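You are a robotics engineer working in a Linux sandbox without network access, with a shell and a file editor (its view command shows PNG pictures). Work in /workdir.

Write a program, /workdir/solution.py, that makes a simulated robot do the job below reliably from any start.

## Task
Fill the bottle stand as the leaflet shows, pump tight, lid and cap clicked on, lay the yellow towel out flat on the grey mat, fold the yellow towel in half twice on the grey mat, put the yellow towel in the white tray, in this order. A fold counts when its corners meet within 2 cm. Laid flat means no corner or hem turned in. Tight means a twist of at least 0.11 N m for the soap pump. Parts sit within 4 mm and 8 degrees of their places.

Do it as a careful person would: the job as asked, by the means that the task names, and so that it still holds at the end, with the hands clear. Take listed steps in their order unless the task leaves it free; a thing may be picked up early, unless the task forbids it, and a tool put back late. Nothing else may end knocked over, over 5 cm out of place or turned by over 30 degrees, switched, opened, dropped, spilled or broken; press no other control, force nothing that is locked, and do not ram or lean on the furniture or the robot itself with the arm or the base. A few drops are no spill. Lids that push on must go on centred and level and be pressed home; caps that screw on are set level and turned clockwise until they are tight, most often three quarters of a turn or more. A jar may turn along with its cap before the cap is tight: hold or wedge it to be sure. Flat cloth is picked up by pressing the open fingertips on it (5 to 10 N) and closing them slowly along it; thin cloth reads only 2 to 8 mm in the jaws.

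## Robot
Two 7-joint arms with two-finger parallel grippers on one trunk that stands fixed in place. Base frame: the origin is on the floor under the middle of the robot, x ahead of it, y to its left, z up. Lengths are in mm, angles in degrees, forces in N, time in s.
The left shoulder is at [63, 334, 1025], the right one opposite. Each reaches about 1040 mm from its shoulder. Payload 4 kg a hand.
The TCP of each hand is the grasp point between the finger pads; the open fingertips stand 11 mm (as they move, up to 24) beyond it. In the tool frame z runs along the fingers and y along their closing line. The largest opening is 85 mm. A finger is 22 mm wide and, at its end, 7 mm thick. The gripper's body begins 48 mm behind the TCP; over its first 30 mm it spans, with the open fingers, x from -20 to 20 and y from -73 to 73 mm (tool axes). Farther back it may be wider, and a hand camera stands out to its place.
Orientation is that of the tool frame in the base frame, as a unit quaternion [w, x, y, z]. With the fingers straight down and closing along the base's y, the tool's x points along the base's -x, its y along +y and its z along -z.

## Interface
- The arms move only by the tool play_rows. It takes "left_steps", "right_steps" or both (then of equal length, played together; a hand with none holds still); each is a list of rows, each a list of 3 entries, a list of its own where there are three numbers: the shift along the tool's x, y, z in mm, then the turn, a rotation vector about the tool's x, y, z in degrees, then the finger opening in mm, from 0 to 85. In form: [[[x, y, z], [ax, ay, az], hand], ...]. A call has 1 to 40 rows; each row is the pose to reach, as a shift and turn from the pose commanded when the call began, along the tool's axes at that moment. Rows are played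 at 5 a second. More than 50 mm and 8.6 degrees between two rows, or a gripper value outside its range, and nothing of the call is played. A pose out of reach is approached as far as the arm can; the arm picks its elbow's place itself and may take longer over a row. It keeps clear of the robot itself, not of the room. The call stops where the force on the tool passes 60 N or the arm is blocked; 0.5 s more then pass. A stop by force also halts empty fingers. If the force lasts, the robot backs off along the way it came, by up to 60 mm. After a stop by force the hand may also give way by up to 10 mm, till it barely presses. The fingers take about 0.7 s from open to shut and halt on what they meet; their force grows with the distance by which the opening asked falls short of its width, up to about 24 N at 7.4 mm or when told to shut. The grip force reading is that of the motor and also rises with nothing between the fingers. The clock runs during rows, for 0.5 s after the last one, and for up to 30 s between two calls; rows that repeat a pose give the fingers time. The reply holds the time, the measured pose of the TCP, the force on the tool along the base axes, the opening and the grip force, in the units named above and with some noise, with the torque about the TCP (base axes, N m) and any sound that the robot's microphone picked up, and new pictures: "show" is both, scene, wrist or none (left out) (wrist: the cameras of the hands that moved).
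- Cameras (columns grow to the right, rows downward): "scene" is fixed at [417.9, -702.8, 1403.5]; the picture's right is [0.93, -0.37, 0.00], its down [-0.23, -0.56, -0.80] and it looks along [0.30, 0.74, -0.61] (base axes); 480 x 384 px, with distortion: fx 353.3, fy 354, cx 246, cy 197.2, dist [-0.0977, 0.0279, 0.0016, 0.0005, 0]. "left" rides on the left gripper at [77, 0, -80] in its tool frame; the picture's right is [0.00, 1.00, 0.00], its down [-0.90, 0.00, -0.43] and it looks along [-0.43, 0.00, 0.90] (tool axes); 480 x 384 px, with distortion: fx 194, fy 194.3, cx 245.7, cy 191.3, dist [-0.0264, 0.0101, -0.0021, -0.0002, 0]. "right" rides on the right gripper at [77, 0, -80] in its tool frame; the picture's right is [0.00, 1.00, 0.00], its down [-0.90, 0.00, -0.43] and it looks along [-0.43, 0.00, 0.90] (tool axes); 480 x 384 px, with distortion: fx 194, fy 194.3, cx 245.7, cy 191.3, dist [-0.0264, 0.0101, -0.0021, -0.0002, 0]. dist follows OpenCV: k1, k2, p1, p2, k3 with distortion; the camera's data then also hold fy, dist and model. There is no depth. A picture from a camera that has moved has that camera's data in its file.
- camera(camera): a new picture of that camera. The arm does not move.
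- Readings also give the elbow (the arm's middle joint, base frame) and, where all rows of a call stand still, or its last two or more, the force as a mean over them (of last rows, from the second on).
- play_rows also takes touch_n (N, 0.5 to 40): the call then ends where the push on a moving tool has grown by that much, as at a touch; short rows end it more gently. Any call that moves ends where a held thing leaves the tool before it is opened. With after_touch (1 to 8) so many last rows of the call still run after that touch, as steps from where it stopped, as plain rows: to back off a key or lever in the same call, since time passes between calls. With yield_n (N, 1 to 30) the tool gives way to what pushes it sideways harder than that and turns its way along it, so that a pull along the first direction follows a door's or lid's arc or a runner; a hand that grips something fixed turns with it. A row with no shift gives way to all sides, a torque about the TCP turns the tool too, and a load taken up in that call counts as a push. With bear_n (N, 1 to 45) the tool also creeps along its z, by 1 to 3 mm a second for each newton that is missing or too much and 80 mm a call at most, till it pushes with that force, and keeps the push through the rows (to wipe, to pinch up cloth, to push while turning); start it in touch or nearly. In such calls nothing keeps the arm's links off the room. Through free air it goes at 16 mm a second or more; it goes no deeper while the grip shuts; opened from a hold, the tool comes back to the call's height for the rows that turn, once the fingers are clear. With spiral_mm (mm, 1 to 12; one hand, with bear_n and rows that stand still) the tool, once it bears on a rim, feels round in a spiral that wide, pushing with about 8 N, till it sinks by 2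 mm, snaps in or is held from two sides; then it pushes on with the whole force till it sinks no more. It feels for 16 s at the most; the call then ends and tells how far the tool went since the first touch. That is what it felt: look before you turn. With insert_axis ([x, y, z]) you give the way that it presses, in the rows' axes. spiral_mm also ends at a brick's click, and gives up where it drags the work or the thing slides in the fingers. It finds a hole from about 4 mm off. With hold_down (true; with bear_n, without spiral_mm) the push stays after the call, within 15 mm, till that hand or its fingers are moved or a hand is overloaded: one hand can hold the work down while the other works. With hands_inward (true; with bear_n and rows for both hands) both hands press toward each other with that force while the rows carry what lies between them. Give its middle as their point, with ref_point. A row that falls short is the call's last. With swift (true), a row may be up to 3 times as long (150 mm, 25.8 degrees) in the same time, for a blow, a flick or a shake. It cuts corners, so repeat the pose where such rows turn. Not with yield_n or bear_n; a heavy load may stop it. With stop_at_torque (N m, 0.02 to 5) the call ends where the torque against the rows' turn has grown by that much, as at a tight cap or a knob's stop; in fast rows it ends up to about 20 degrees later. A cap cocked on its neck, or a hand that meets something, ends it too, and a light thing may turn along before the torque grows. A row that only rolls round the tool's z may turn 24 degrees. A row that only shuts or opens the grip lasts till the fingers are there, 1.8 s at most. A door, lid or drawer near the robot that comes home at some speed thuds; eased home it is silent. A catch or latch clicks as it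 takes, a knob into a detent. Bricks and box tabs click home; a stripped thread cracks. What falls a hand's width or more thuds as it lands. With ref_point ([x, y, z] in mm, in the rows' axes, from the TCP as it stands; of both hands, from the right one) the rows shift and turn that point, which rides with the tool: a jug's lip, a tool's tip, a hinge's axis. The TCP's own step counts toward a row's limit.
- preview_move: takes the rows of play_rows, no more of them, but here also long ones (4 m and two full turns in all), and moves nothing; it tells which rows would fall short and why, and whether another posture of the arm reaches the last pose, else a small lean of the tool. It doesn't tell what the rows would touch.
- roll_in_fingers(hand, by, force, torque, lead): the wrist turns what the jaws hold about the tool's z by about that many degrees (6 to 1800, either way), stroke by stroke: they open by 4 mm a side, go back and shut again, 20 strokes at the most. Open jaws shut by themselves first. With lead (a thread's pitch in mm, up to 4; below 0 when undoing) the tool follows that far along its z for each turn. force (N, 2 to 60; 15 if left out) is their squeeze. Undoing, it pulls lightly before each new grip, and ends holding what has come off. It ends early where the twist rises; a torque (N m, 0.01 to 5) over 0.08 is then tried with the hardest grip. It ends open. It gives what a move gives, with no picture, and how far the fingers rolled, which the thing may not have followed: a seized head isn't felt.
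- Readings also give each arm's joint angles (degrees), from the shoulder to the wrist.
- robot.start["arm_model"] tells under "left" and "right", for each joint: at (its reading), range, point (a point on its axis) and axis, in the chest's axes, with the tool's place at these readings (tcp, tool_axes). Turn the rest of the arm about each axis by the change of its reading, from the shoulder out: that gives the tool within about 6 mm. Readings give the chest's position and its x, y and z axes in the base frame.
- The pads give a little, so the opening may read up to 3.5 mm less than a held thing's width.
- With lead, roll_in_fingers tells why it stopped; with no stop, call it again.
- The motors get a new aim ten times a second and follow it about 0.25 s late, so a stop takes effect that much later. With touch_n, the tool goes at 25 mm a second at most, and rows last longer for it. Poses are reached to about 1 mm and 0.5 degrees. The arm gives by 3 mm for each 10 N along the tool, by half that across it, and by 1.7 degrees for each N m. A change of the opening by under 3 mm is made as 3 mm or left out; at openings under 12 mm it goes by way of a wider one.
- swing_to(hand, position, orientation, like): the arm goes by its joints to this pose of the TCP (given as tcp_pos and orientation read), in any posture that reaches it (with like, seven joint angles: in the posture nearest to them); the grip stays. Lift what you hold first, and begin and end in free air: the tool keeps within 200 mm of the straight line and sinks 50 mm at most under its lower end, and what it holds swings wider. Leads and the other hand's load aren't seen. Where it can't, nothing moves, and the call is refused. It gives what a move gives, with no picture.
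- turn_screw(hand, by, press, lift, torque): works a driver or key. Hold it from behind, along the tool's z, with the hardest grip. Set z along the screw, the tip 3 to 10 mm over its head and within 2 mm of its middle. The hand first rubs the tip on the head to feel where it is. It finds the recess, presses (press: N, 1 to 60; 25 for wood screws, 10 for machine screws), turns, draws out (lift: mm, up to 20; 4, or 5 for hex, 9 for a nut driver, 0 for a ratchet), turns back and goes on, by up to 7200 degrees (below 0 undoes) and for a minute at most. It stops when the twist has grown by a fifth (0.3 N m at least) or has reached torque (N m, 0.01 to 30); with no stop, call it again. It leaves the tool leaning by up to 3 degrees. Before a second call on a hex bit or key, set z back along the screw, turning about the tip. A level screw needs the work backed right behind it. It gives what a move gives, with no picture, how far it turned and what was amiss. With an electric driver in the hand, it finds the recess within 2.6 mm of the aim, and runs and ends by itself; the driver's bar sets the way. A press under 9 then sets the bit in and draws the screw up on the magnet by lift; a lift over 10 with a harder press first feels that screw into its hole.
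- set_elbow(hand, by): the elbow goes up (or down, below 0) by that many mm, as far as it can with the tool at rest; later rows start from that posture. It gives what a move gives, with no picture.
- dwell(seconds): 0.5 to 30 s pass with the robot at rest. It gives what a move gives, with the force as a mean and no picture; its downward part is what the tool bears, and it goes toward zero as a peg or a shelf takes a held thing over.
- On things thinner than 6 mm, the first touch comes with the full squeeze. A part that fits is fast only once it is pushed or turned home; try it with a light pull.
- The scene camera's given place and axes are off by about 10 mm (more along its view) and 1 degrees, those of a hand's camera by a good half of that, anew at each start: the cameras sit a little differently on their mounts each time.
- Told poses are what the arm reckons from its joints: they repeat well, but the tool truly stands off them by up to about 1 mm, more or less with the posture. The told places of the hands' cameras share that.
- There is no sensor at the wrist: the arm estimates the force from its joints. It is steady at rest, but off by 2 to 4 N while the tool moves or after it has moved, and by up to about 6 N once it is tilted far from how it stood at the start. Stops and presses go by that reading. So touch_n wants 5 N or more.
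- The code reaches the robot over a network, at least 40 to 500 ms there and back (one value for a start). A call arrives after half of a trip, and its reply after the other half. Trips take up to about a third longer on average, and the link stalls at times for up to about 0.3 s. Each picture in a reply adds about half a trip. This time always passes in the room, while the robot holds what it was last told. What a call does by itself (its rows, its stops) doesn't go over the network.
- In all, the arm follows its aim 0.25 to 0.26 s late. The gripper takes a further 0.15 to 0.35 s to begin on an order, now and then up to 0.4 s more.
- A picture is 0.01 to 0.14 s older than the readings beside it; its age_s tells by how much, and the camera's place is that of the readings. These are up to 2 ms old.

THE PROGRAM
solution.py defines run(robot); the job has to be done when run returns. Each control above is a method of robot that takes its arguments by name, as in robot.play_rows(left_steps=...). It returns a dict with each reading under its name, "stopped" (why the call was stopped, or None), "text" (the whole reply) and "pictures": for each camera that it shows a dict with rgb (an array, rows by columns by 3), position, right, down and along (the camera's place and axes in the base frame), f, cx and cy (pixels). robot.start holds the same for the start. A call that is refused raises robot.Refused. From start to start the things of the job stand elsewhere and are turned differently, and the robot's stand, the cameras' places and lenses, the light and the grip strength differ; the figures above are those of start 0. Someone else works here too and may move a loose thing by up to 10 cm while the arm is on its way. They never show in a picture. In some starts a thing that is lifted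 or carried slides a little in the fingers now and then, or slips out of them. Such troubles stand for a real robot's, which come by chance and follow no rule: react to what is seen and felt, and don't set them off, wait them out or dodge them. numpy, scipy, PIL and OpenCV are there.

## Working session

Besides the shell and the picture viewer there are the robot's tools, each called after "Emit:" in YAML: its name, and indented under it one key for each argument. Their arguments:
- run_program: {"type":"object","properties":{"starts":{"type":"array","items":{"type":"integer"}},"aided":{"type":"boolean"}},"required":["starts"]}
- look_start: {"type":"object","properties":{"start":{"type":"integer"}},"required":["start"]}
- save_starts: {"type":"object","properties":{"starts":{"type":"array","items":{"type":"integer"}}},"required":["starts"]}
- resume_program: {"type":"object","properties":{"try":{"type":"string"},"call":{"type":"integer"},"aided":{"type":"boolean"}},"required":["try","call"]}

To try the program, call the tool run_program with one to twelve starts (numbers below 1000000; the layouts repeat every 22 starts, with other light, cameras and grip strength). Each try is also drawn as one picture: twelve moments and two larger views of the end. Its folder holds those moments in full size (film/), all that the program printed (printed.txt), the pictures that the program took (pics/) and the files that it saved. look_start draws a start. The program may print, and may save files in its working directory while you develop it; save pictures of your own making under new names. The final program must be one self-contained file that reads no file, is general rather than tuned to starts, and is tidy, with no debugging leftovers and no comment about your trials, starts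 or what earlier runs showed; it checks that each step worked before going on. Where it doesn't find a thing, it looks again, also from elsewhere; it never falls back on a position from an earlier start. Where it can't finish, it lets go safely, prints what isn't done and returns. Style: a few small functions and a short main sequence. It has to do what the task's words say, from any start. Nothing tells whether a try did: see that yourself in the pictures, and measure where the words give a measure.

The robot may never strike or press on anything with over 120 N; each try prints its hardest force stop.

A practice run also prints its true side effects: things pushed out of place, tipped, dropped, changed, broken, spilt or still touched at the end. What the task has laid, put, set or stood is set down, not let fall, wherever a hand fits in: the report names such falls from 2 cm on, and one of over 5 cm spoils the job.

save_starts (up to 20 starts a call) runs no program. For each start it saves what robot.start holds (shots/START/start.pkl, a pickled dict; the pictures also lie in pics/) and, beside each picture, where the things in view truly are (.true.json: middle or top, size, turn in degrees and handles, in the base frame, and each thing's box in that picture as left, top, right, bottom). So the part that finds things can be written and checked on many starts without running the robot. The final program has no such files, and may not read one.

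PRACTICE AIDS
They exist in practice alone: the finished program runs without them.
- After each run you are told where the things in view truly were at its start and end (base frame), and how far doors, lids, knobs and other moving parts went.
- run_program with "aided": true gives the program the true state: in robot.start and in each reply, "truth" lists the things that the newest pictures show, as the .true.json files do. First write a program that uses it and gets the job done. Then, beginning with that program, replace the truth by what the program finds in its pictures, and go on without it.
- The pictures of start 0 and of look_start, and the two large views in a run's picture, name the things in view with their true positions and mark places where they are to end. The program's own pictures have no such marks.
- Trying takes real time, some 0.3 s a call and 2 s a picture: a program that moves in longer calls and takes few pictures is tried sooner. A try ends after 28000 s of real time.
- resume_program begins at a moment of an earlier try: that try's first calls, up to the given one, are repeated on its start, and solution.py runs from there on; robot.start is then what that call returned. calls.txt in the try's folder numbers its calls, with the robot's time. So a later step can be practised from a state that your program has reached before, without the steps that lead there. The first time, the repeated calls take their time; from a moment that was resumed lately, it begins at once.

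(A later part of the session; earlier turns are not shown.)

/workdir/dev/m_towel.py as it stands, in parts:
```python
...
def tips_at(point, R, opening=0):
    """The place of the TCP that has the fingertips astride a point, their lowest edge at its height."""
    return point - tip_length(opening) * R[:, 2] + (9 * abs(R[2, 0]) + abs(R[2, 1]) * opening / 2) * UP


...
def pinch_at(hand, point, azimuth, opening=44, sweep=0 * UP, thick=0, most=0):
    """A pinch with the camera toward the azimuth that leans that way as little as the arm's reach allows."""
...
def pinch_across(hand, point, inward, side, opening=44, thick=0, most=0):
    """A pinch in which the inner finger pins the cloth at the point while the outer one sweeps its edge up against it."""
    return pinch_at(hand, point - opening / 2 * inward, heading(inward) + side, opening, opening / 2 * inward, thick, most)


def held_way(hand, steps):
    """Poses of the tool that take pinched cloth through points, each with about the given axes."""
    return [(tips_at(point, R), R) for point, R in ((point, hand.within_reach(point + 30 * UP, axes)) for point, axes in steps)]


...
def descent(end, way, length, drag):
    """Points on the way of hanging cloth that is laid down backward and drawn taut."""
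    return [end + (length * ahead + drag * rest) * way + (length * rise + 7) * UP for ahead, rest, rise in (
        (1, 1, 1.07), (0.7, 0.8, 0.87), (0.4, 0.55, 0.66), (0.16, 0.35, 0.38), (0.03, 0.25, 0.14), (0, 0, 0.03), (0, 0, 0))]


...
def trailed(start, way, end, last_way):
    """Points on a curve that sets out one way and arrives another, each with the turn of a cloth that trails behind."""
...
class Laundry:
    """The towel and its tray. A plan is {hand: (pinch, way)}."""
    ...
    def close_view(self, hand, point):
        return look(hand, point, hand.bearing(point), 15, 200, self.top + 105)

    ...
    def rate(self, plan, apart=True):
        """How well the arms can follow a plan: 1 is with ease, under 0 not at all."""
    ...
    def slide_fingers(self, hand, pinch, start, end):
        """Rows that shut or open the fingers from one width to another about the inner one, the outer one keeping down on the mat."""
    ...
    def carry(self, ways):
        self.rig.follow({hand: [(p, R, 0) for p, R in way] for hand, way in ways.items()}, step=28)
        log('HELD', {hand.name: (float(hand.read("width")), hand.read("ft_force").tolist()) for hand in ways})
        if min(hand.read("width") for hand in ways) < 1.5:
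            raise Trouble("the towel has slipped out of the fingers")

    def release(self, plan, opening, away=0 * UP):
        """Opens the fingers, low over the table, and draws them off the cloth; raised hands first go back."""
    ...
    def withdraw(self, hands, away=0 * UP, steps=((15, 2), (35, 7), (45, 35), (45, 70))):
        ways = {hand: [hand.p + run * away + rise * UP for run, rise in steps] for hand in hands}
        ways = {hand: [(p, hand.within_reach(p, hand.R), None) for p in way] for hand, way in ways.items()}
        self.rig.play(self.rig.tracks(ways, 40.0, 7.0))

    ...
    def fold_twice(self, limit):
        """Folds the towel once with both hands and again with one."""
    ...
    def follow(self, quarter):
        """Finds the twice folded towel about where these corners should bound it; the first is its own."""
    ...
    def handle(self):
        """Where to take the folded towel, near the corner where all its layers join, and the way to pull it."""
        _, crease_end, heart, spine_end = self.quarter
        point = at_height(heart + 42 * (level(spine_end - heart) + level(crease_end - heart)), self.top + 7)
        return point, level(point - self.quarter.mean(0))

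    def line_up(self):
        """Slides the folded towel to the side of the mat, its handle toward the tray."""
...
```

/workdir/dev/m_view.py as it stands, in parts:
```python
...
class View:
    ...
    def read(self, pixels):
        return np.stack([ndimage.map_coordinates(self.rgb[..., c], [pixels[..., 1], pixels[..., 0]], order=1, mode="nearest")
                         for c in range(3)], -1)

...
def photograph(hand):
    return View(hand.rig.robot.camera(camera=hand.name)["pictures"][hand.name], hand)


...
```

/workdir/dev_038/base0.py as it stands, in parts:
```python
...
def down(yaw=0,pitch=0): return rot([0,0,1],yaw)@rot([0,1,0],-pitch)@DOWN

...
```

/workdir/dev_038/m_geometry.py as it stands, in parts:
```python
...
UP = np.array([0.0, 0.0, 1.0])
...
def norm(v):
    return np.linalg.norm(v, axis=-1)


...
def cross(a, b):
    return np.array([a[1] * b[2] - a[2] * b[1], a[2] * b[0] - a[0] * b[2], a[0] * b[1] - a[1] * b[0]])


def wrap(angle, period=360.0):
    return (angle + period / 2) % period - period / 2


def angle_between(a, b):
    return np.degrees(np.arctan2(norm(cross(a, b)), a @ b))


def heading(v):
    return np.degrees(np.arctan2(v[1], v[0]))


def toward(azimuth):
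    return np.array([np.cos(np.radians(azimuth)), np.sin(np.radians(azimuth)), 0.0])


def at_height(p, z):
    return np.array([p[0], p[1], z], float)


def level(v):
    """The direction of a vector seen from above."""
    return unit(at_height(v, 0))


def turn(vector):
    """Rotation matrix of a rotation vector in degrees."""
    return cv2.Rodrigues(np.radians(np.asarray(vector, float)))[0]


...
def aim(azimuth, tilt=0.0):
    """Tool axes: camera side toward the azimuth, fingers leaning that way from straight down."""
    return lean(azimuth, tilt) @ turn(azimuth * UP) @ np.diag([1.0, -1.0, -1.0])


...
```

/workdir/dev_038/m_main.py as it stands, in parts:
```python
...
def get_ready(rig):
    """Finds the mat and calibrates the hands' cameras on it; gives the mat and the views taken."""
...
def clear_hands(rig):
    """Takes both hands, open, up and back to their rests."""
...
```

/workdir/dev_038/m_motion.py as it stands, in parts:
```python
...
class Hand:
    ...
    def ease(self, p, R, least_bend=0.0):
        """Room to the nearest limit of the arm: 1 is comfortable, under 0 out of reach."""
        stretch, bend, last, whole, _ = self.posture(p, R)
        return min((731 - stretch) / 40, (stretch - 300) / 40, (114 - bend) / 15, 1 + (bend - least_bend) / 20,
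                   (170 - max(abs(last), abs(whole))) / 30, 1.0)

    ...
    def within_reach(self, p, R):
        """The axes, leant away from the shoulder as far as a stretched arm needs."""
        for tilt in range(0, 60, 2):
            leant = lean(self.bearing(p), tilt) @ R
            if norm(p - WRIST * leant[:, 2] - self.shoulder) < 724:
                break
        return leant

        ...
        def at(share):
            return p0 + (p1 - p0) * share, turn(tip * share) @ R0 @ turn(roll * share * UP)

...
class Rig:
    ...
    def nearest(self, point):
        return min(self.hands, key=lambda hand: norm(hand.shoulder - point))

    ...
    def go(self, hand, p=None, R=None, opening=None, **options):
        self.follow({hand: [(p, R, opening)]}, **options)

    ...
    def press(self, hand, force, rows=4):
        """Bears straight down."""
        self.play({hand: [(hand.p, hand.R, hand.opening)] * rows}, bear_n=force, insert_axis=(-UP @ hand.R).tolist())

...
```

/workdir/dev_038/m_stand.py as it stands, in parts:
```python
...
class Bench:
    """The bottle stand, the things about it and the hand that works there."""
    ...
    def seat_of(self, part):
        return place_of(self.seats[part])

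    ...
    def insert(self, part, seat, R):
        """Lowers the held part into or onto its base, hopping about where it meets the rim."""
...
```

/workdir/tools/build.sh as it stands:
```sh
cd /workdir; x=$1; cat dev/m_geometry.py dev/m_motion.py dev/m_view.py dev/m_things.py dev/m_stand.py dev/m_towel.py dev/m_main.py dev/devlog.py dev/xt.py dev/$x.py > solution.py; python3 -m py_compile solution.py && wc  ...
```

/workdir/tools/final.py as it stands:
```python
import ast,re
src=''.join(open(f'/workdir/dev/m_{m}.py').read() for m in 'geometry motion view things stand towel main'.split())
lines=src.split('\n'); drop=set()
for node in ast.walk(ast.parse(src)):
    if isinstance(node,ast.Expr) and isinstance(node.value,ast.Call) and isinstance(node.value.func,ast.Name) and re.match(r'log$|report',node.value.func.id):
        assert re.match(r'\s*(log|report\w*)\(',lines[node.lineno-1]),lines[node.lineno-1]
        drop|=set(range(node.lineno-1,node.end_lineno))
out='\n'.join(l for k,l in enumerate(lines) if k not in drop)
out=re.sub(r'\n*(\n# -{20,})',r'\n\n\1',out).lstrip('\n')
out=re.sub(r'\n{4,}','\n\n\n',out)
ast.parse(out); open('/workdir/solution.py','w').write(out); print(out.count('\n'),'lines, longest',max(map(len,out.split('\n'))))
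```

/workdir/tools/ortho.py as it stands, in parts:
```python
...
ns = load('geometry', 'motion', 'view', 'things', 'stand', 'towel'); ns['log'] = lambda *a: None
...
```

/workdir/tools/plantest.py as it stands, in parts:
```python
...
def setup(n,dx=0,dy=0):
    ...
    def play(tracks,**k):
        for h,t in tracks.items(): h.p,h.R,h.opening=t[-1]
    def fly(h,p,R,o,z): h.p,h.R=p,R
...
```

```bash
cd /workdir; cat > dev/x26.py <<'E'

GRIPS = dict(A=(0, 85, 90), L=(0, 85, 48), T=(97, 85, 62), U=(77, 66, 62))
def peek(W):
    W.rig.robot.camera(camera='scene'); return tc(W.rig.robot)[D['order']].tolist()
def grips(W, name):
    point, pull = W.handle(); d, w, _ = GRIPS[name]
    for hand in W.rig.hands:
        if not d:
            for side in 0, 180: yield hand, pinch_at(hand, point, heading(pull) + side, w), point, pull, side
        else:
            heart = at_height(W.quarter[2], W.top + 7)
            for side in 90, -90: yield hand, pinch_across(hand, heart - d * pull, -pull, side, w, 15), heart - (d - 7.5) * pull, pull, 180 + side
def forward_plans(W, name):
    for hand, pinch, point, pull, side in grips(W, name):
        diagonal = max((W.tray.R @ toward(a) for a in range(45, 360, 90)), key=lambda way: way @ (W.tray.p - point))
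        end = at_height(W.tray.p + ((point - W.quarter.mean(0)) @ pull + 4) * diagonal, W.top + 7)
        course = min((trailed(point, pull, end, turn(b * UP) @ diagonal) for b in range(-30, 31, 10)), key=lambda c: abs(wrap(heading(pull) + c[-1][1] - heading(diagonal))))
        steps = [(p + min(GRIPS[name][2], 15 + norm(p - point), 0.9 * norm(p - end)) * UP, aim(heading(pull) + side + twist)) for p, twist in course]
        cut = int(np.argmin([abs(norm(p - end) - 85) for p, _ in course])) + 1
        yield {hand: (pinch, held_way(hand, steps))}, course[-1][1], W.tray.p, cut
def back_plans(W, name):
    goal = W.mat.at(30, -82 * W.side); last = level(W.tray.p - goal)
    for hand, pinch, point, pull, side in grips(W, name):
        ahead = (point - W.quarter.mean(0)) @ pull; L = 108 + ahead; twist = wrap(heading(last) - heading(pull))
        up = descent(point, -pull, L, 0)[::-1][2:]; down = descent(at_height(goal + ahead * last, W.top + 2), -last, L, 30)
        steps = [(p, 0) for p in up] + [(up[-1] + 35 * UP, 0), (down[0] + 40 * UP, 1), (down[0] + 20 * UP, 1)] + [(p, 1) for p in down]
        yield {hand: (pinch, held_way(hand, [(p, aim(heading(pull) + side + s * twist)) for p, s in steps]))}, twist, goal, len(up) + 3
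def move(W, name, planner, tag):
    rig, rec = W.rig, dict(v=name, tag=tag, t=W.rig.reply['time_s'], q0=W.quarter.round(1).tolist(), B=tc(W.rig.robot)[D['order']].tolist())
    def worth(found):
        (hand, (pinch, way)), = found[0].items(); return W.rate(found[0]) - 0.002 * angle_between(pinch.axes[:, 2], -UP)
    plan, twist, goal, cut = max(planner(W, name), key=worth)
    (hand, (pinch, way)), = plan.items()
    rec.update(rate=round(W.rate(plan), 2), hand=hand.name, az=round(heading(pinch.axes[:, 0])), tilt=round(angle_between(pinch.axes[:, 2], -UP)), twist=round(twist))
    rec['w'] = float(W.pinch(plan, 10, 10)); rec['P'] = peek(W)
    if rec['w'] < 6:
        W.release(plan, 85); W.follow(W.quarter); log('MISS', json.dumps(rec)); return None
    try:
        W.carry({hand: way[:cut]}); rec['R'] = peek(W)
        W.carry({hand: way[cut:]}); rec['E'] = peek(W); rec['w2'] = float(hand.read('width'))
        rig.press(hand, 6)
        rows = W.slide_fingers(hand, pinch, 15, pinch.opening) if pinch.thick else [(hand.p, hand.R, 85)] * 7
        rig.play({hand: rows}, bear_n=6, insert_axis=(-UP @ hand.R).tolist())
        W.withdraw(plan)
    except Trouble:
        log('LOST', json.dumps(rec)); W.release(plan, 85); raise
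    try: W.follow(goal + (W.quarter - W.quarter.mean(0)) @ turn(twist * UP).T)
    finally:
        rec.update(n=rig.robot.n, q1=W.quarter.round(1).tolist(), Z=tc(rig.robot)[D['order']].tolist(), top=rig.robot.T['yellow towel']['top_z'], tray=rig.robot.T['white tray'].get('centre'))
        log('MOVE', json.dumps(rec))
    return rec
def portraits(W):
    q, rig, ns_ = W.quarter, W.rig, []
    hand = rig.nearest(q[0]); W.close_view(hand, q[0]); ns_.append(rig.robot.n)
    for k in 1, 3:
        out = level(q[0] - q[k]); p = at_height(q[0] + 80 * out - 10 * level(q[0] - q[4 - k]), W.top + 56)
        R = hand.within_reach(p, aim(heading(out)))
        if hand.ease(p, R) > 0:
            with suppress(OutOfReach): rig.fly(hand, p, R, 85, W.top + 90); photograph(hand); ns_.append(rig.robot.n)
    rig.go(hand, at_height(hand.p, W.top + 120), hand.within_reach(at_height(hand.p, W.top + 120), hand.R))
    log('PICS', json.dumps(dict(pics=ns_, q=q.round(1).tolist(), c=tc(rig.robot)[D['order']].tolist())))
def rub(W):
    rig = W.rig; before = tc(rig.robot)[D['order']].tolist(); point, pull = W.handle(); point = point + 5 * UP
    plan = max(({h: (pinch_at(h, point, heading(pull) + s, 70), [(tips_at(point + 30 * UP, aim(heading(pull) + s)), h.within_reach(point, aim(heading(pull) + s)))])} for h in rig.hands for s in (0, 180)), key=W.rate)
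    (hand, (pinch, _)), = plan.items()
    rig.fly(hand, tips_at(pinch.point + 50 * UP, pinch.axes, 70), pinch.axes, 70, W.top + 170)
    rig.go(hand, tips_at(pinch.point + 10 * UP, pinch.axes, 70), step=15); rig.press(hand, 7)
    side = cross(UP, pull)
    rows = [(hand.p + a * pull + b * side, hand.R, 70) for a, b in ((1, 9), (2, 18), (2, 18), (3, 6), (4, -6), (5, -18), (5, -18), (6, -6), (7, 6), (8, 15), (8, 15), (9, 4), (10, -8), (10, -8), (12, 0), (12, 0))]
    rig.play({hand: rows}, bear_n=7, insert_axis=(-UP @ hand.R).tolist()); W.withdraw(plan)
    W.follow(W.quarter)
    log('RUB', json.dumps(dict(n=rig.robot.n, q1=W.quarter.round(1).tolist(), B=before, Z=tc(rig.robot)[D['order']].tolist())))
def promising(*a): return True
Laundry.demand = lambda self, holds, flaw: holds or log('FLAW', flaw)
def job(robot, rig):
    mat, views = get_ready(rig); B = Bench(rig, mat, views)
    parts = (B.soap, B.jar, B.gargle, B.cap, B.lid, B.pump)
    for part in parts: part.p, part.R = B.seat_of(part), B.stand.R
    W = Laundry(rig, mat, [B.stand, *parts]); cycle = START
    late = lambda margin=0: time.time() - robot.t0 > 2900 - margin
    def see(self, *a, _see=Laundry.see):
        if late(-200): raise TimeoutError
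        return _see(self, *a)
    Laundry.see = see
    while not late(500):
        try:
            W.fold_twice(99)
            while spread(tc(robot)) < 42 and not late():
                name = 'LTUATLUTLU'[cycle % 10]; cycle += 1
                W.line_up()
                rec = move(W, name, forward_plans, 'fwd')
                if not rec: continue
                portraits(W)
                B0, Z = np.array(rec['B'])[:, :2], np.array(rec['Z'])[:, :2] @ turn(rec['twist'] * UP)[:2, :2]
                if norm((Z[1:].mean(0) - Z[0]) - (B0[1:].mean(0) - B0[0])) > 11 or cycle % 6 == 0: rub(W)
                if late(): break
                for k in range(3):
                    if move(W, name if not k else 'A', back_plans, 'back'): break
        except Trouble as e: log('TROUBLE', e)
    clear_hands(rig)
E
cat > tools/mock26.py <<'E'
import sys; sys.path.insert(0,'/workdir/tools')
from plantest import *
import json
ns.update(json=json, D=dict(order=[0,1,2,3]), tc=lambda r: np.zeros((4,3)), START=0, spread=lambda c:10, photograph=lambda h: print('    photo',h.name,h.p.round(),round(angle_between(h.R[:,2],-UP))))
ns['log']=lambda *a: print('   ',a[0],*( [{k:v for k,v in json.loads(a[1]).items() if k in('v','tag','rate','hand','az','tilt','twist')}] if a[0] in('MOVE','MISS') else []))
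exec(open('/workdir/dev/x26.py').read(),ns)
for n in (0,3,5,13):
    W,T=setup(n); print('START',n)
    W.rig.robot=types.SimpleNamespace(camera=lambda **k:None,n=0,T={'yellow towel':{'top_z':0},'white tray':{}})
    W.close_view=lambda h,p:None
    lg=ns['log']; ns['log']=lambda *a:None
    W.fold_twice(99); W.line_up(); ns['log']=lg
    for v in 'LTU':
        ns['move'](W,v,ns['forward_plans'],'fwd')
        if v=='L': ns['portraits'](W); ns['rub'](W)
        ns['move'](W,v,ns['back_plans'],'back')
E
python3 tools/mock26.py 2>&1 | tail -50; for f in runs/03[4567]_start*/log.txt; do s=${f#*start}; s=${s%%/*}; t=$(grep -m1 '^F1 ' $f | sed 's/.*"t": \([0-9]*\).*/\1/'); t0=$(grep -m1 -B3 '^TRAY' $f | grep -o ' t=[0-9]*' | head -1); [ -n "$t" ] && echo "L$((s%22)):$((t-${t0# t=}))"; done 2>/dev/null | sort -V | tr '\n' ' '
```

```text
    SHUT
    PINCH
    HELD
    HELD
    MOVE {'v': 'T', 'tag': 'back', 'rate': 0.4, 'hand': 'right', 'az': 142, 'tilt': 0, 'twist': 12}
    SHUT
    PINCH
    HELD
    HELD
    MOVE {'v': 'U', 'tag': 'fwd', 'rate': 0.4, 'hand': 'right', 'az': -26, 'tilt': 0, 'twist': -13}
    SHUT
    PINCH
    HELD
    HELD
    MOVE {'v': 'U', 'tag': 'back', 'rate': 0.4, 'hand': 'right', 'az': 141, 'tilt': 0, 'twist': 13}
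START 13
    SHUT
    PINCH
    HELD
    HELD
    MOVE {'v': 'L', 'tag': 'fwd', 'rate': 0.38, 'hand': 'right', 'az': -129, 'tilt': 4, 'twist': 2}
    photo right [672. -83. 800.] 0
    photo right [ 777. -152.  800.] 4
    PICS
    RUB
    SHUT
    PINCH
    HELD
    HELD
    MOVE {'v': 'L', 'tag': 'back', 'rate': 0.39, 'hand': 'right', 'az': -127, 'tilt': 0, 'twist': 14}
    SHUT
    PINCH
    HELD
    HELD
    MOVE {'v': 'T', 'tag': 'fwd', 'rate': 0.38, 'hand': 'right', 'az': 157, 'tilt': 4, 'twist': -13}
    SHUT
    PINCH
    HELD
    HELD
    MOVE {'v': 'T', 'tag': 'back', 'rate': 0.38, 'hand': 'right', 'az': 143, 'tilt': 0, 'twist': 13}
    SHUT
    PINCH
    HELD
    HELD
    MOVE {'v': 'U', 'tag': 'fwd', 'rate': 0.38, 'hand': 'right', 'az': 157, 'tilt': 4, 'twist': -14}
    SHUT
    PINCH
    HELD
    HELD
    MOVE {'v': 'U', 'tag': 'back', 'rate': 0.38, 'hand': 'right', 'az': 143, 'tilt': 0, 'twist': 14}
```

```bash
cd /workdir; sh tools/build.sh x26
```

```text
2268 solution.py
```

Emit:
run_program:
  starts: [311,318,321,313,316,324,308,322,310,315,317,319]
  aided: true

```text
start 311: the program ran to its end; ended at 961 s after 478 calls; force stops 0; side effects: none; picture: runs/039_start311/film.png
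truly, at the start (base frame, mm): soap bottle middle [681.0, 643.0, 791.0], turned 97.0 degrees; freshener jar middle [547.0, 464.0, 767.0], turned 97.0 degrees; gargle bottle middle [639.0, 309.0, 784.0], turned -121.0 degrees; soap pump middle [632.0, 415.0, 752.0], turned -64.0 degrees; vented lid middle [557.0, 321.0, 749.0], turned -113.0 degrees; dosing cap middle [671.0, 530.0, 752.0], turned 136.0 degrees; yellow towel middle [937.0, -196.0, 757.0], its own corners [[906.0, -217.0, 743.0], [943.0, -298.0, 744.0], [1008.0, -88.0, 743.0], [791.0, -118.0, 744.0]], 40% lying open; grey mat top [715.0, 90.0, 744.0], turned -90.0 degrees; white tray top [637.0, -268.0, 744.0], turned -94.0 degrees; pump holder middle [658.0, 411.0, 791.0], turned -93.0 degrees; bottle stand middle [760.0, 413.0, 753.0], turned -90.0 degrees; white tray middle [637.0, -268.0, 752.0], turned -94.0 degrees
truly, at the end (base frame, mm): soap bottle middle [681.0, 643.0, 791.0], turned 97.0 degrees; freshener jar middle [547.0, 464.0, 767.0], turned 97.0 degrees; gargle bottle middle [639.0, 309.0, 784.0], turned -121.0 degrees; soap pump middle [632.0, 415.0, 752.0], turned -64.0 degrees; vented lid middle [557.0, 321.0, 749.0], turned -113.0 degrees; dosing cap middle [671.0, 530.0, 752.0], turned 136.0 degrees; yellow towel middle [628.0, -284.0, 759.0], its own corners [[730.0, -249.0, 748.0], [729.0, -255.0, 754.0], [725.0, -257.0, 760.0], [706.0, -243.0, 764.0]], 24% lying open; grey mat top [715.0, 90.0, 744.0], turned -90.0 degrees; white tray top [637.0, -268.0, 744.0], turned -94.0 degrees; pump holder middle [658.0, 411.0, 791.0], turned -93.0 degrees

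start 318: the program ran to its end; ended at 1010 s after 443 calls; force stops 0; side effects: none; picture: runs/039_start318/film.png
truly, at the start (base frame, mm): soap bottle middle [695.0, 632.0, 791.0], turned -168.0 degrees; freshener jar middle [594.0, 623.0, 767.0], turned -24.0 degrees; gargle bottle middle [660.0, 328.0, 784.0], turned -90.0 degrees; soap pump middle [653.0, 480.0, 752.0], turned 164.0 degrees; vented lid middle [560.0, 431.0, 749.0], turned -89.0 degrees; dosing cap middle [572.0, 360.0, 752.0], turned 174.0 degrees; yellow towel middle [917.0, -198.0, 759.0], its own corners [[883.0, -223.0, 743.0], [926.0, -299.0, 743.0], [996.0, -85.0, 745.0], [785.0, -95.0, 749.0]], 37% lying open; grey mat top [715.0, 90.0, 744.0], turned -90.0 degrees; white tray top [645.0, -245.0, 744.0], turned -90.0 degrees; white tray middle [645.0, -245.0, 752.0], turned -90.0 degrees; pump holder middle [652.0, 395.0, 791.0], turned -86.0 degrees; bottle stand middle [760.0, 413.0, 753.0], turned -90.0 degrees
truly, at the end (base frame, mm): soap bottle middle [695.0, 632.0, 791.0], turned -168.0 degrees; freshener jar middle [594.0, 623.0, 767.0], turned -24.0 degrees; gargle bottle middle [660.0, 328.0, 784.0], turned -90.0 degrees; soap pump middle [653.0, 480.0, 752.0], turned 164.0 degrees; vented lid middle [560.0, 431.0, 749.0], turned -89.0 degrees; dosing cap middle [572.0, 360.0, 752.0], turned 174.0 degrees; yellow towel middle [647.0, 94.0, 756.0], its own corners [[613.0, -70.0, 751.0], [636.0, -24.0, 748.0], [779.0, 132.0, 747.0], [743.0, 78.0, 751.0]], 40% lying open; grey mat top [715.0, 90.0, 744.0], turned -90.0 degrees; white tray top [645.0, -245.0, 744.0], turned -90.0 degrees; pump holder middle [652.0, 395.0, 791.0], turned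 -86.0 degrees; bottle stand middle [760.0, 413.0, 753.0], turned -90.0 degrees; white tray middle [645.0, -245.0, 752.0], turned -90.0 degrees
Trying again: the fingers missed the towel.
Trying again: the fingers missed the towel.

start 321: the program ran to its end; ended at 982 s after 446 calls; force stops 0; side effects: none; picture: runs/039_start321/film.png
truly, at the start (base frame, mm): soap bottle middle [733.0, 566.0, 791.0], turned 163.0 degrees; freshener jar middle [637.0, 527.0, 767.0], turned -73.0 degrees; gargle bottle middle [529.0, 321.0, 784.0], turned -83.0 degrees; soap pump middle [633.0, 380.0, 752.0], turned 160.0 degrees; vented lid middle [535.0, 403.0, 749.0], turned -63.0 degrees; dosing cap middle [544.0, 491.0, 752.0], turned -68.0 degrees; yellow towel middle [917.0, -174.0, 758.0], its own corners [[895.0, -190.0, 743.0], [928.0, -275.0, 745.0], [980.0, -52.0, 745.0], [783.0, -84.0, 747.0]], 37% lying open; grey mat top [715.0, 90.0, 744.0], turned -90.0 degrees; white tray top [634.0, -249.0, 744.0], turned -87.0 degrees; white tray middle [634.0, -249.0, 752.0], turned -87.0 degrees; pump holder middle [672.0, 355.0, 791.0], turned -96.0 degrees; bottle stand middle [760.0, 413.0, 753.0], turned -90.0 degrees
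truly, at the end (base frame, mm): soap bottle middle [733.0, 566.0, 791.0], turned 163.0 degrees; freshener jar middle [637.0, 527.0, 767.0], turned -73.0 degrees; gargle bottle middle [529.0, 321.0, 784.0], turned -83.0 degrees; soap pump middle [633.0, 380.0, 752.0], turned 160.0 degrees; vented lid middle [535.0, 403.0, 749.0], turned -63.0 degrees; dosing cap middle [544.0, 491.0, 752.0], turned -68.0 degrees; yellow towel middle [804.0, 66.0, 750.0], its own corners [[877.0, -79.0, 749.0], [881.0, 217.0, 748.0], [880.0, 203.0, 753.0], [874.0, -85.0, 764.0]], 52% lying open; grey mat top [715.0, 90.0, 744.0], turned -90.0 degrees; white tray top [634.0, -249.0, 744.0], turned -87.0 degrees; bottle stand middle [760.0, 413.0, 753.0], turned -90.0 degrees; pump holder middle [672.0, 355.0, 791.0], turned -96.0 degrees; leaflet middle [1017.0, 440.0, 873.0], turned -79.0 degrees; white tray middle [634.0, -249.0, 752.0], turned -87.0 degrees

start 313: the program ran to its end; ended at 864 s after 434 calls; force stops 0; side effects: none; picture: runs/039_start313/film.png
truly, at the start (base frame, mm): soap bottle middle [637.0, 380.0, 791.0], turned 61.0 degrees; freshener jar middle [591.0, 291.0, 767.0], turned -81.0 degrees; gargle bottle middle [621.0, 130.0, 784.0], turned -76.0 degrees; soap pump middle [508.0, 372.0, 752.0], turned 103.0 degrees; vented lid middle [541.0, 189.0, 749.0], turned -83.0 degrees; dosing cap middle [539.0, 113.0, 752.0], turned -142.0 degrees; yellow towel middle [944.0, -442.0, 759.0], its own corners [[912.0, -443.0, 743.0], [939.0, -536.0, 743.0], [1068.0, -354.0, 744.0], [847.0, -320.0, 744.0]], 39% lying open; grey mat top [715.0, -110.0, 744.0], turned -90.0 degrees; white tray top [626.0, -435.0, 744.0], turned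 -91.0 degrees; white tray middle [626.0, -435.0, 752.0], turned -91.0 degrees; pump holder middle [655.0, 210.0, 791.0], turned -90.0 degrees; bottle stand middle [760.0, 213.0, 753.0], turned -90.0 degrees
truly, at the end (base frame, mm): soap bottle middle [637.0, 380.0, 791.0], turned 61.0 degrees; freshener jar middle [591.0, 291.0, 767.0], turned -81.0 degrees; gargle bottle middle [621.0, 130.0, 784.0], turned -76.0 degrees; dosing cap middle [539.0, 113.0, 752.0], turned -142.0 degrees; yellow towel middle [784.0, -10.0, 756.0], its own corners [[848.0, 61.0, 768.0], [847.0, 74.0, 757.0], [857.0, 70.0, 755.0], [841.0, 65.0, 747.0]], 27% lying open; grey mat top [715.0, -110.0, 744.0], turned -90.0 degrees; white tray top [625.0, -435.0, 744.0], turned -91.0 degrees; white tray middle [625.0, -435.0, 752.0], turned -91.0 degrees

start 316: the program ran to its end; ended at 924 s after 433 calls; force stops 0; side effects: none; picture: runs/039_start316/film.png
truly, at the start (base frame, mm): soap bottle middle [655.0, 498.0, 791.0], turned -90.0 degrees; freshener jar middle [569.0, 585.0, 767.0], turned -96.0 degrees; gargle bottle middle [630.0, 341.0, 784.0], turned -102.0 degrees; soap pump middle [487.0, 556.0, 752.0], turned 155.0 degrees; vented lid middle [567.0, 498.0, 749.0], turned -141.0 degrees; dosing cap middle [536.0, 361.0, 752.0], turned -123.0 degrees; yellow towel middle [943.0, -196.0, 760.0], its own corners [[909.0, -218.0, 743.0], [985.0, -288.0, 743.0], [978.0, -51.0, 744.0], [808.0, -168.0, 743.0]], 35% lying open; grey mat top [715.0, 90.0, 744.0], turned -90.0 degrees; white tray top [637.0, -283.0, 744.0], turned -88.0 degrees; white tray middle [637.0, -283.0, 752.0], turned -88.0 degrees; pump holder middle [655.0,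 410.0, 791.0], turned -90.0 degrees; bottle stand middle [760.0, 413.0, 753.0], turned -90.0 degrees
truly, at the end (base frame, mm): soap bottle middle [655.0, 498.0, 791.0], turned -90.0 degrees; freshener jar middle [569.0, 585.0, 767.0], turned -96.0 degrees; gargle bottle middle [630.0, 341.0, 784.0], turned -102.0 degrees; soap pump middle [487.0, 556.0, 752.0], turned 155.0 degrees; vented lid middle [567.0, 498.0, 749.0], turned -141.0 degrees; dosing cap middle [536.0, 361.0, 752.0], turned -123.0 degrees; yellow towel middle [750.0, 5.0, 761.0], its own corners [[785.0, 93.0, 754.0], [781.0, 92.0, 760.0], [769.0, 85.0, 765.0], [812.0, 99.0, 750.0]], 23% lying open; grey mat top [715.0, 90.0, 744.0], turned -90.0 degrees; white tray top [637.0, -283.0, 744.0], turned -88.0 degrees; pump holder middle [655.0, 410.0, 791.0], turned -90.0 degrees

start 324: the program ran to its end; ended at 974 s after 469 calls; force stops 0; side effects: none; picture: runs/039_start324/film.png
truly, at the start (base frame, mm): soap bottle middle [646.0, 610.0, 791.0], turned -53.0 degrees; freshener jar middle [560.0, 464.0, 767.0], turned -85.0 degrees; gargle bottle middle [682.0, 491.0, 784.0], turned -82.0 degrees; soap pump middle [649.0, 333.0, 759.0], turned 47.0 degrees; vented lid middle [544.0, 585.0, 749.0], turned -47.0 degrees; dosing cap middle [534.0, 382.0, 752.0], turned -116.0 degrees; yellow towel middle [901.0, -219.0, 758.0], its own corners [[878.0, -246.0, 743.0], [927.0, -320.0, 744.0], [959.0, -92.0, 745.0], [749.0, -146.0, 744.0]], 36% lying open; grey mat top [715.0, 90.0, 744.0], turned -90.0 degrees; white tray top [625.0, -278.0, 744.0], turned -89.0 degrees; white tray middle [625.0, -278.0, 752.0], turned -89.0 degrees
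truly, at the end (base frame, mm): soap bottle middle [646.0, 610.0, 791.0], turned -53.0 degrees; freshener jar middle [560.0, 464.0, 767.0], turned -85.0 degrees; gargle bottle middle [682.0, 491.0, 784.0], turned -82.0 degrees; soap pump middle [649.0, 333.0, 759.0], turned 47.0 degrees; vented lid middle [544.0, 585.0, 749.0], turned -47.0 degrees; dosing cap middle [534.0, 382.0, 752.0], turned -116.0 degrees; yellow towel middle [756.0, 70.0, 751.0], its own corners [[814.0, -94.0, 761.0], [813.0, -88.0, 749.0], [838.0, 225.0, 747.0], [834.0, 212.0, 763.0]], 51% lying open; grey mat top [715.0, 90.0, 744.0], turned -90.0 degrees; white tray top [625.0, -278.0, 744.0], turned -89.0 degrees; bottle stand middle [760.0, 413.0, 753.0], turned -90.0 degrees; pump holder middle [655.0, 410.0, 791.0], turned -90.0 degrees; white tray middle [625.0, -278.0, 752.0], turned -89.0 degrees; leaflet middle [1014.0, 425.0, 873.0], turned -83.0 degrees

start 308: the program ran to its end; ended at 944 s after 461 calls; force stops 0; side effects: none; picture: runs/039_start308/film.png
truly, at the start (base frame, mm): soap bottle middle [666.0, 529.0, 791.0], turned -99.0 degrees; freshener jar middle [548.0, 472.0, 767.0], turned 105.0 degrees; gargle bottle middle [617.0, 323.0, 784.0], turned 79.0 degrees; soap pump middle [675.0, 447.0, 763.0], turned -154.0 degrees; vented lid middle [633.0, 634.0, 749.0], turned 169.0 degrees; dosing cap middle [539.0, 321.0, 752.0], turned -68.0 degrees; yellow towel middle [925.0, -163.0, 758.0], its own corners [[899.0, -188.0, 743.0], [948.0, -261.0, 743.0], [961.0, -49.0, 743.0], [773.0, -96.0, 748.0]], 39% lying open; grey mat top [715.0, 90.0, 744.0], turned -90.0 degrees; white tray top [632.0, -280.0, 744.0], turned -87.0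 degrees; white tray middle [632.0, -280.0, 752.0], turned -87.0 degrees; pump holder middle [655.0, 410.0, 791.0], turned -90.0 degrees; bottle stand middle [760.0, 413.0, 753.0], turned -90.0 degrees
truly, at the end (base frame, mm): soap bottle middle [666.0, 529.0, 791.0], turned -99.0 degrees; freshener jar middle [548.0, 472.0, 767.0], turned 105.0 degrees; gargle bottle middle [617.0, 323.0, 784.0], turned 79.0 degrees; soap pump middle [675.0, 447.0, 763.0], turned -154.0 degrees; vented lid middle [633.0, 634.0, 749.0], turned 169.0 degrees; dosing cap middle [539.0, 321.0, 752.0], turned -68.0 degrees; yellow towel middle [805.0, -4.0, 757.0], its own corners [[884.0, -67.0, 752.0], [881.0, -81.0, 755.0], [878.0, -70.0, 768.0], [878.0, -62.0, 747.0]], 27% lying open; grey mat top [715.0, 90.0, 744.0], turned -90.0 degrees; white tray top [632.0, -280.0, 744.0], turned -87.0 degrees; white tray middle [632.0, -280.0, 752.0], turned -87.0 degrees
Trying again: the fingers missed the towel.

start 322: the program ran to its end; ended at 950 s after 438 calls; force stops 0; side effects: none; picture: runs/039_start322/film.png
truly, at the start (base frame, mm): soap bottle middle [716.0, 580.0, 791.0], turned -30.0 degrees; freshener jar middle [602.0, 571.0, 767.0], turned -112.0 degrees; gargle bottle middle [674.0, 338.0, 784.0], turned -87.0 degrees; soap pump middle [641.0, 454.0, 752.0], turned -179.0 degrees; vented lid middle [545.0, 434.0, 749.0], turned -53.0 degrees; dosing cap middle [580.0, 341.0, 752.0], turned 131.0 degrees; yellow towel middle [934.0, -191.0, 760.0], its own corners [[894.0, -226.0, 743.0], [979.0, -285.0, 743.0], [978.0, -50.0, 745.0], [804.0, -179.0, 743.0]], 34% lying open; grey mat top [715.0, 90.0, 744.0], turned -90.0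 degrees; white tray top [636.0, -261.0, 744.0], turned -89.0 degrees; pump holder middle [633.0, 431.0, 791.0], turned -95.0 degrees; white tray middle [636.0, -261.0, 752.0], turned -89.0 degrees; bottle stand middle [760.0, 413.0, 753.0], turned -90.0 degrees
truly, at the end (base frame, mm): soap bottle middle [716.0, 580.0, 791.0], turned -30.0 degrees; freshener jar middle [602.0, 571.0, 767.0], turned -112.0 degrees; gargle bottle middle [674.0, 338.0, 784.0], turned -87.0 degrees; soap pump middle [641.0, 454.0, 752.0], turned -179.0 degrees; vented lid middle [545.0, 434.0, 749.0], turned -53.0 degrees; dosing cap middle [580.0, 341.0, 752.0], turned 131.0 degrees; yellow towel middle [751.0, 39.0, 757.0], its own corners [[791.0, 136.0, 753.0], [800.0, 130.0, 756.0], [791.0, 116.0, 767.0], [770.0, 134.0, 753.0]], 26% lying open; grey mat top [715.0, 90.0, 744.0], turned -90.0 degrees; white tray top [636.0, -261.0, 744.0], turned -89.0 degrees; pump holder middle [633.0, 431.0, 791.0], turned -95.0 degrees

start 310: the program ran to its end; ended at 907 s after 469 calls; force stops 0; side effects: none; picture: runs/039_start310/film.png
truly, at the start (base frame, mm): soap bottle middle [693.0, 617.0, 791.0], turned 82.0 degrees; freshener jar middle [666.0, 503.0, 767.0], turned 101.0 degrees; gargle bottle middle [634.0, 327.0, 784.0], turned 13.0 degrees; soap pump middle [638.0, 427.0, 759.0], turned -29.0 degrees; vented lid middle [546.0, 441.0, 749.0], turned -177.0 degrees; dosing cap middle [566.0, 360.0, 752.0], turned 143.0 degrees; yellow towel middle [877.0, -195.0, 760.0], its own corners [[849.0, -217.0, 743.0], [896.0, -289.0, 743.0], [902.0, -82.0, 748.0], [740.0, -127.0, 774.0]], 35% lying open; grey mat top [715.0, 90.0, 744.0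], turned -90.0 degrees; white tray top [645.0, -245.0, 744.0], turned -90.0 degrees; pump holder middle [670.0, 428.0, 791.0], turned -78.0 degrees; white tray middle [645.0, -245.0, 752.0], turned -90.0 degrees
truly, at the end (base frame, mm): soap bottle middle [693.0, 617.0, 791.0], turned 82.0 degrees; freshener jar middle [666.0, 503.0, 767.0], turned 101.0 degrees; gargle bottle middle [634.0, 327.0, 784.0], turned 13.0 degrees; soap pump middle [638.0, 427.0, 759.0], turned -29.0 degrees; vented lid middle [546.0, 441.0, 749.0], turned -177.0 degrees; dosing cap middle [566.0, 360.0, 752.0], turned 143.0 degrees; yellow towel middle [636.0, -245.0, 762.0], its own corners [[689.0, -157.0, 749.0], [697.0, -172.0, 754.0], [704.0, -181.0, 757.0], [688.0, -176.0, 765.0]], 23% lying open; grey mat top [715.0, 90.0, 744.0], turned -90.0 degrees; white tray top [645.0, -245.0, 744.0], turned -90.0 degrees; pump holder middle [670.0, 428.0, 791.0], turned -78.0 degrees

start 315: the program ran to its end; ended at 930 s after 410 calls; force stops 0; side effects: none; picture: runs/039_start315/film.png
truly, at the start (base frame, mm): soap bottle middle [535.0, 387.0, 791.0], turned -85.0 degrees; freshener jar middle [692.0, 607.0, 767.0], turned -52.0 degrees; gargle bottle middle [667.0, 321.0, 784.0], turned -94.0 degrees; soap pump middle [665.0, 468.0, 752.0], turned 41.0 degrees; vented lid middle [586.0, 583.0, 749.0], turned 122.0 degrees; dosing cap middle [550.0, 454.0, 752.0], turned -1.0 degrees; yellow towel middle [940.0, -180.0, 759.0], its own corners [[910.0, -195.0, 743.0], [945.0, -278.0, 743.0], [1005.0, -63.0, 744.0], [793.0, -103.0, 746.0]], 36% lying open; grey mat top [715.0, 90.0, 744.0], turned -90.0 degrees; white tray top [640.0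, -284.0, 744.0], turned -88.0 degrees; pump holder middle [649.0, 398.0, 791.0], turned -100.0 degrees; bottle stand middle [760.0, 413.0, 753.0], turned -90.0 degrees; white tray middle [640.0, -284.0, 752.0], turned -88.0 degrees
truly, at the end (base frame, mm): soap bottle middle [535.0, 387.0, 791.0], turned -85.0 degrees; freshener jar middle [692.0, 607.0, 767.0], turned -52.0 degrees; gargle bottle middle [667.0, 321.0, 784.0], turned -94.0 degrees; soap pump middle [665.0, 468.0, 752.0], turned 41.0 degrees; vented lid middle [586.0, 583.0, 749.0], turned 122.0 degrees; dosing cap middle [550.0, 454.0, 752.0], turned -1.0 degrees; yellow towel middle [709.0, 55.0, 748.0], its own corners [[881.0, -79.0, 747.0], [625.0, -16.0, 747.0], [541.0, 180.0, 747.0], [818.0, 231.0, 747.0]], 92% lying open; grey mat top [715.0, 90.0, 744.0], turned -90.0 degrees; white tray top [640.0, -284.0, 744.0], turned -88.0 degrees; pump holder middle [649.0, 398.0, 791.0], turned -100.0 degrees; white tray middle [640.0, -284.0, 752.0], turned -88.0 degrees; bottle stand middle [760.0, 413.0, 753.0], turned -90.0 degrees

start 317: the program ran to its end; ended at 958 s after 435 calls; force stops 0; side effects: none; picture: runs/039_start317/film.png
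truly, at the start (base frame, mm): soap bottle middle [655.0, 498.0, 791.0], turned -90.0 degrees; freshener jar middle [554.0, 430.0, 767.0], turned -86.0 degrees; gargle bottle middle [674.0, 326.0, 784.0], turned -90.0 degrees; soap pump middle [702.0, 574.0, 752.0], turned 179.0 degrees; vented lid middle [553.0, 353.0, 749.0], turned 106.0 degrees; dosing cap middle [592.0, 547.0, 752.0], turned -88.0 degrees; yellow towel middle [931.0, -183.0, 759.0], its own corners [[890.0, -199.0, 743.0], [958.0, -278.0, 743.0], [970.0, -43.0, 744.0], [800.0, -101.0, 747.0]], 37% lying open; grey mat top [715.0, 90.0, 744.0], turned -90.0 degrees; white tray top [641.0, -293.0, 744.0], turned -92.0 degrees; white tray middle [641.0, -293.0, 752.0], turned -92.0 degrees; pump holder middle [655.0, 410.0, 791.0], turned -90.0 degrees
truly, at the end (base frame, mm): soap bottle middle [655.0, 498.0, 791.0], turned -90.0 degrees; freshener jar middle [554.0, 430.0, 767.0], turned -86.0 degrees; gargle bottle middle [674.0, 326.0, 784.0], turned -90.0 degrees; soap pump middle [702.0, 574.0, 752.0], turned 179.0 degrees; vented lid middle [553.0, 353.0, 749.0], turned 106.0 degrees; dosing cap middle [592.0, 547.0, 752.0], turned -88.0 degrees; yellow towel middle [630.0, -297.0, 758.0], its own corners [[690.0, -212.0, 747.0], [696.0, -218.0, 755.0], [703.0, -222.0, 755.0], [684.0, -214.0, 763.0]], 26% lying open; grey mat top [715.0, 90.0, 744.0], turned -90.0 degrees; white tray top [641.0, -293.0, 744.0], turned -92.0 degrees; pump holder middle [655.0, 410.0, 791.0], turned -90.0 degrees

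start 319: the program ran to its end; ended at 979 s after 460 calls; force stops 0; side effects: none; picture: runs/039_start319/film.png
truly, at the start (base frame, mm): soap bottle middle [729.0, 580.0, 791.0], turned 173.0 degrees; freshener jar middle [547.0, 467.0, 767.0], turned 178.0 degrees; gargle bottle middle [667.0, 357.0, 784.0], turned 176.0 degrees; soap pump middle [595.0, 394.0, 752.0], turned -174.0 degrees; vented lid middle [561.0, 583.0, 749.0], turned 125.0 degrees; dosing cap middle [552.0, 312.0, 752.0], turned 40.0 degrees; yellow towel middle [877.0, -195.0, 760.0], its own corners [[849.0, -217.0, 743.0], [896.0, -289.0, 743.0], [902.0, -82.0, 748.0], [737.0, -127.0, 773.0]], 35% lying open; grey mat top [715.0, 90.0, 744.0], turned -90.0 degrees; white tray top [640.0, -252.0, 744.0], turned -88.0 degrees; pump holder middle [655.0, 425.0, 791.0], turned -88.0 degrees; white tray middle [640.0, -252.0, 752.0], turned -88.0 degrees
truly, at the end (base frame, mm): soap bottle middle [729.0, 580.0, 791.0], turned 173.0 degrees; freshener jar middle [547.0, 467.0, 767.0], turned 178.0 degrees; gargle bottle middle [667.0, 357.0, 784.0], turned 176.0 degrees; soap pump middle [595.0, 394.0, 752.0], turned -174.0 degrees; vented lid middle [561.0, 583.0, 749.0], turned 125.0 degrees; dosing cap middle [552.0, 312.0, 752.0], turned 40.0 degrees; yellow towel middle [637.0, -245.0, 761.0], its own corners [[711.0, -167.0, 751.0], [717.0, -184.0, 756.0], [719.0, -195.0, 759.0], [703.0, -199.0, 769.0]], 25% lying open; grey mat top [715.0, 90.0, 744.0], turned -90.0 degrees; white tray top [639.0, -252.0, 744.0], turned -88.0 degrees; pump holder middle [655.0, 425.0, 791.0], turned -88.0 degrees
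Trying again: the arm finds no way.
```

```bash
cd /workdir; python3 tools/final.py; for f in runs/039_start*/log.txt; do echo $f $(grep -c '^MOVE' $f) $(grep -c '^MISS' $f) $(grep -c '^LOST' $f) $(grep -c '^RUB' $f) $(grep -c Traceback $f); done
```

```text
2029 lines, longest 138
runs/039_start308/log.txt 6 0 0 1 0
runs/039_start310/log.txt 11 0 0 1 0
runs/039_start311/log.txt 9 0 0 2 0
runs/039_start313/log.txt 10 0 0 1 0
runs/039_start315/log.txt 8 0 0 1 0
runs/039_start316/log.txt 6 0 0 2 0
runs/039_start317/log.txt 7 0 0 2 0
runs/039_start318/log.txt 8 0 0 1 0
runs/039_start319/log.txt 7 0 0 3 0
runs/039_start321/log.txt 4 0 0 0 0
runs/039_start322/log.txt 6 0 0 2 0
runs/039_start324/log.txt 6 0 0 1 0
```

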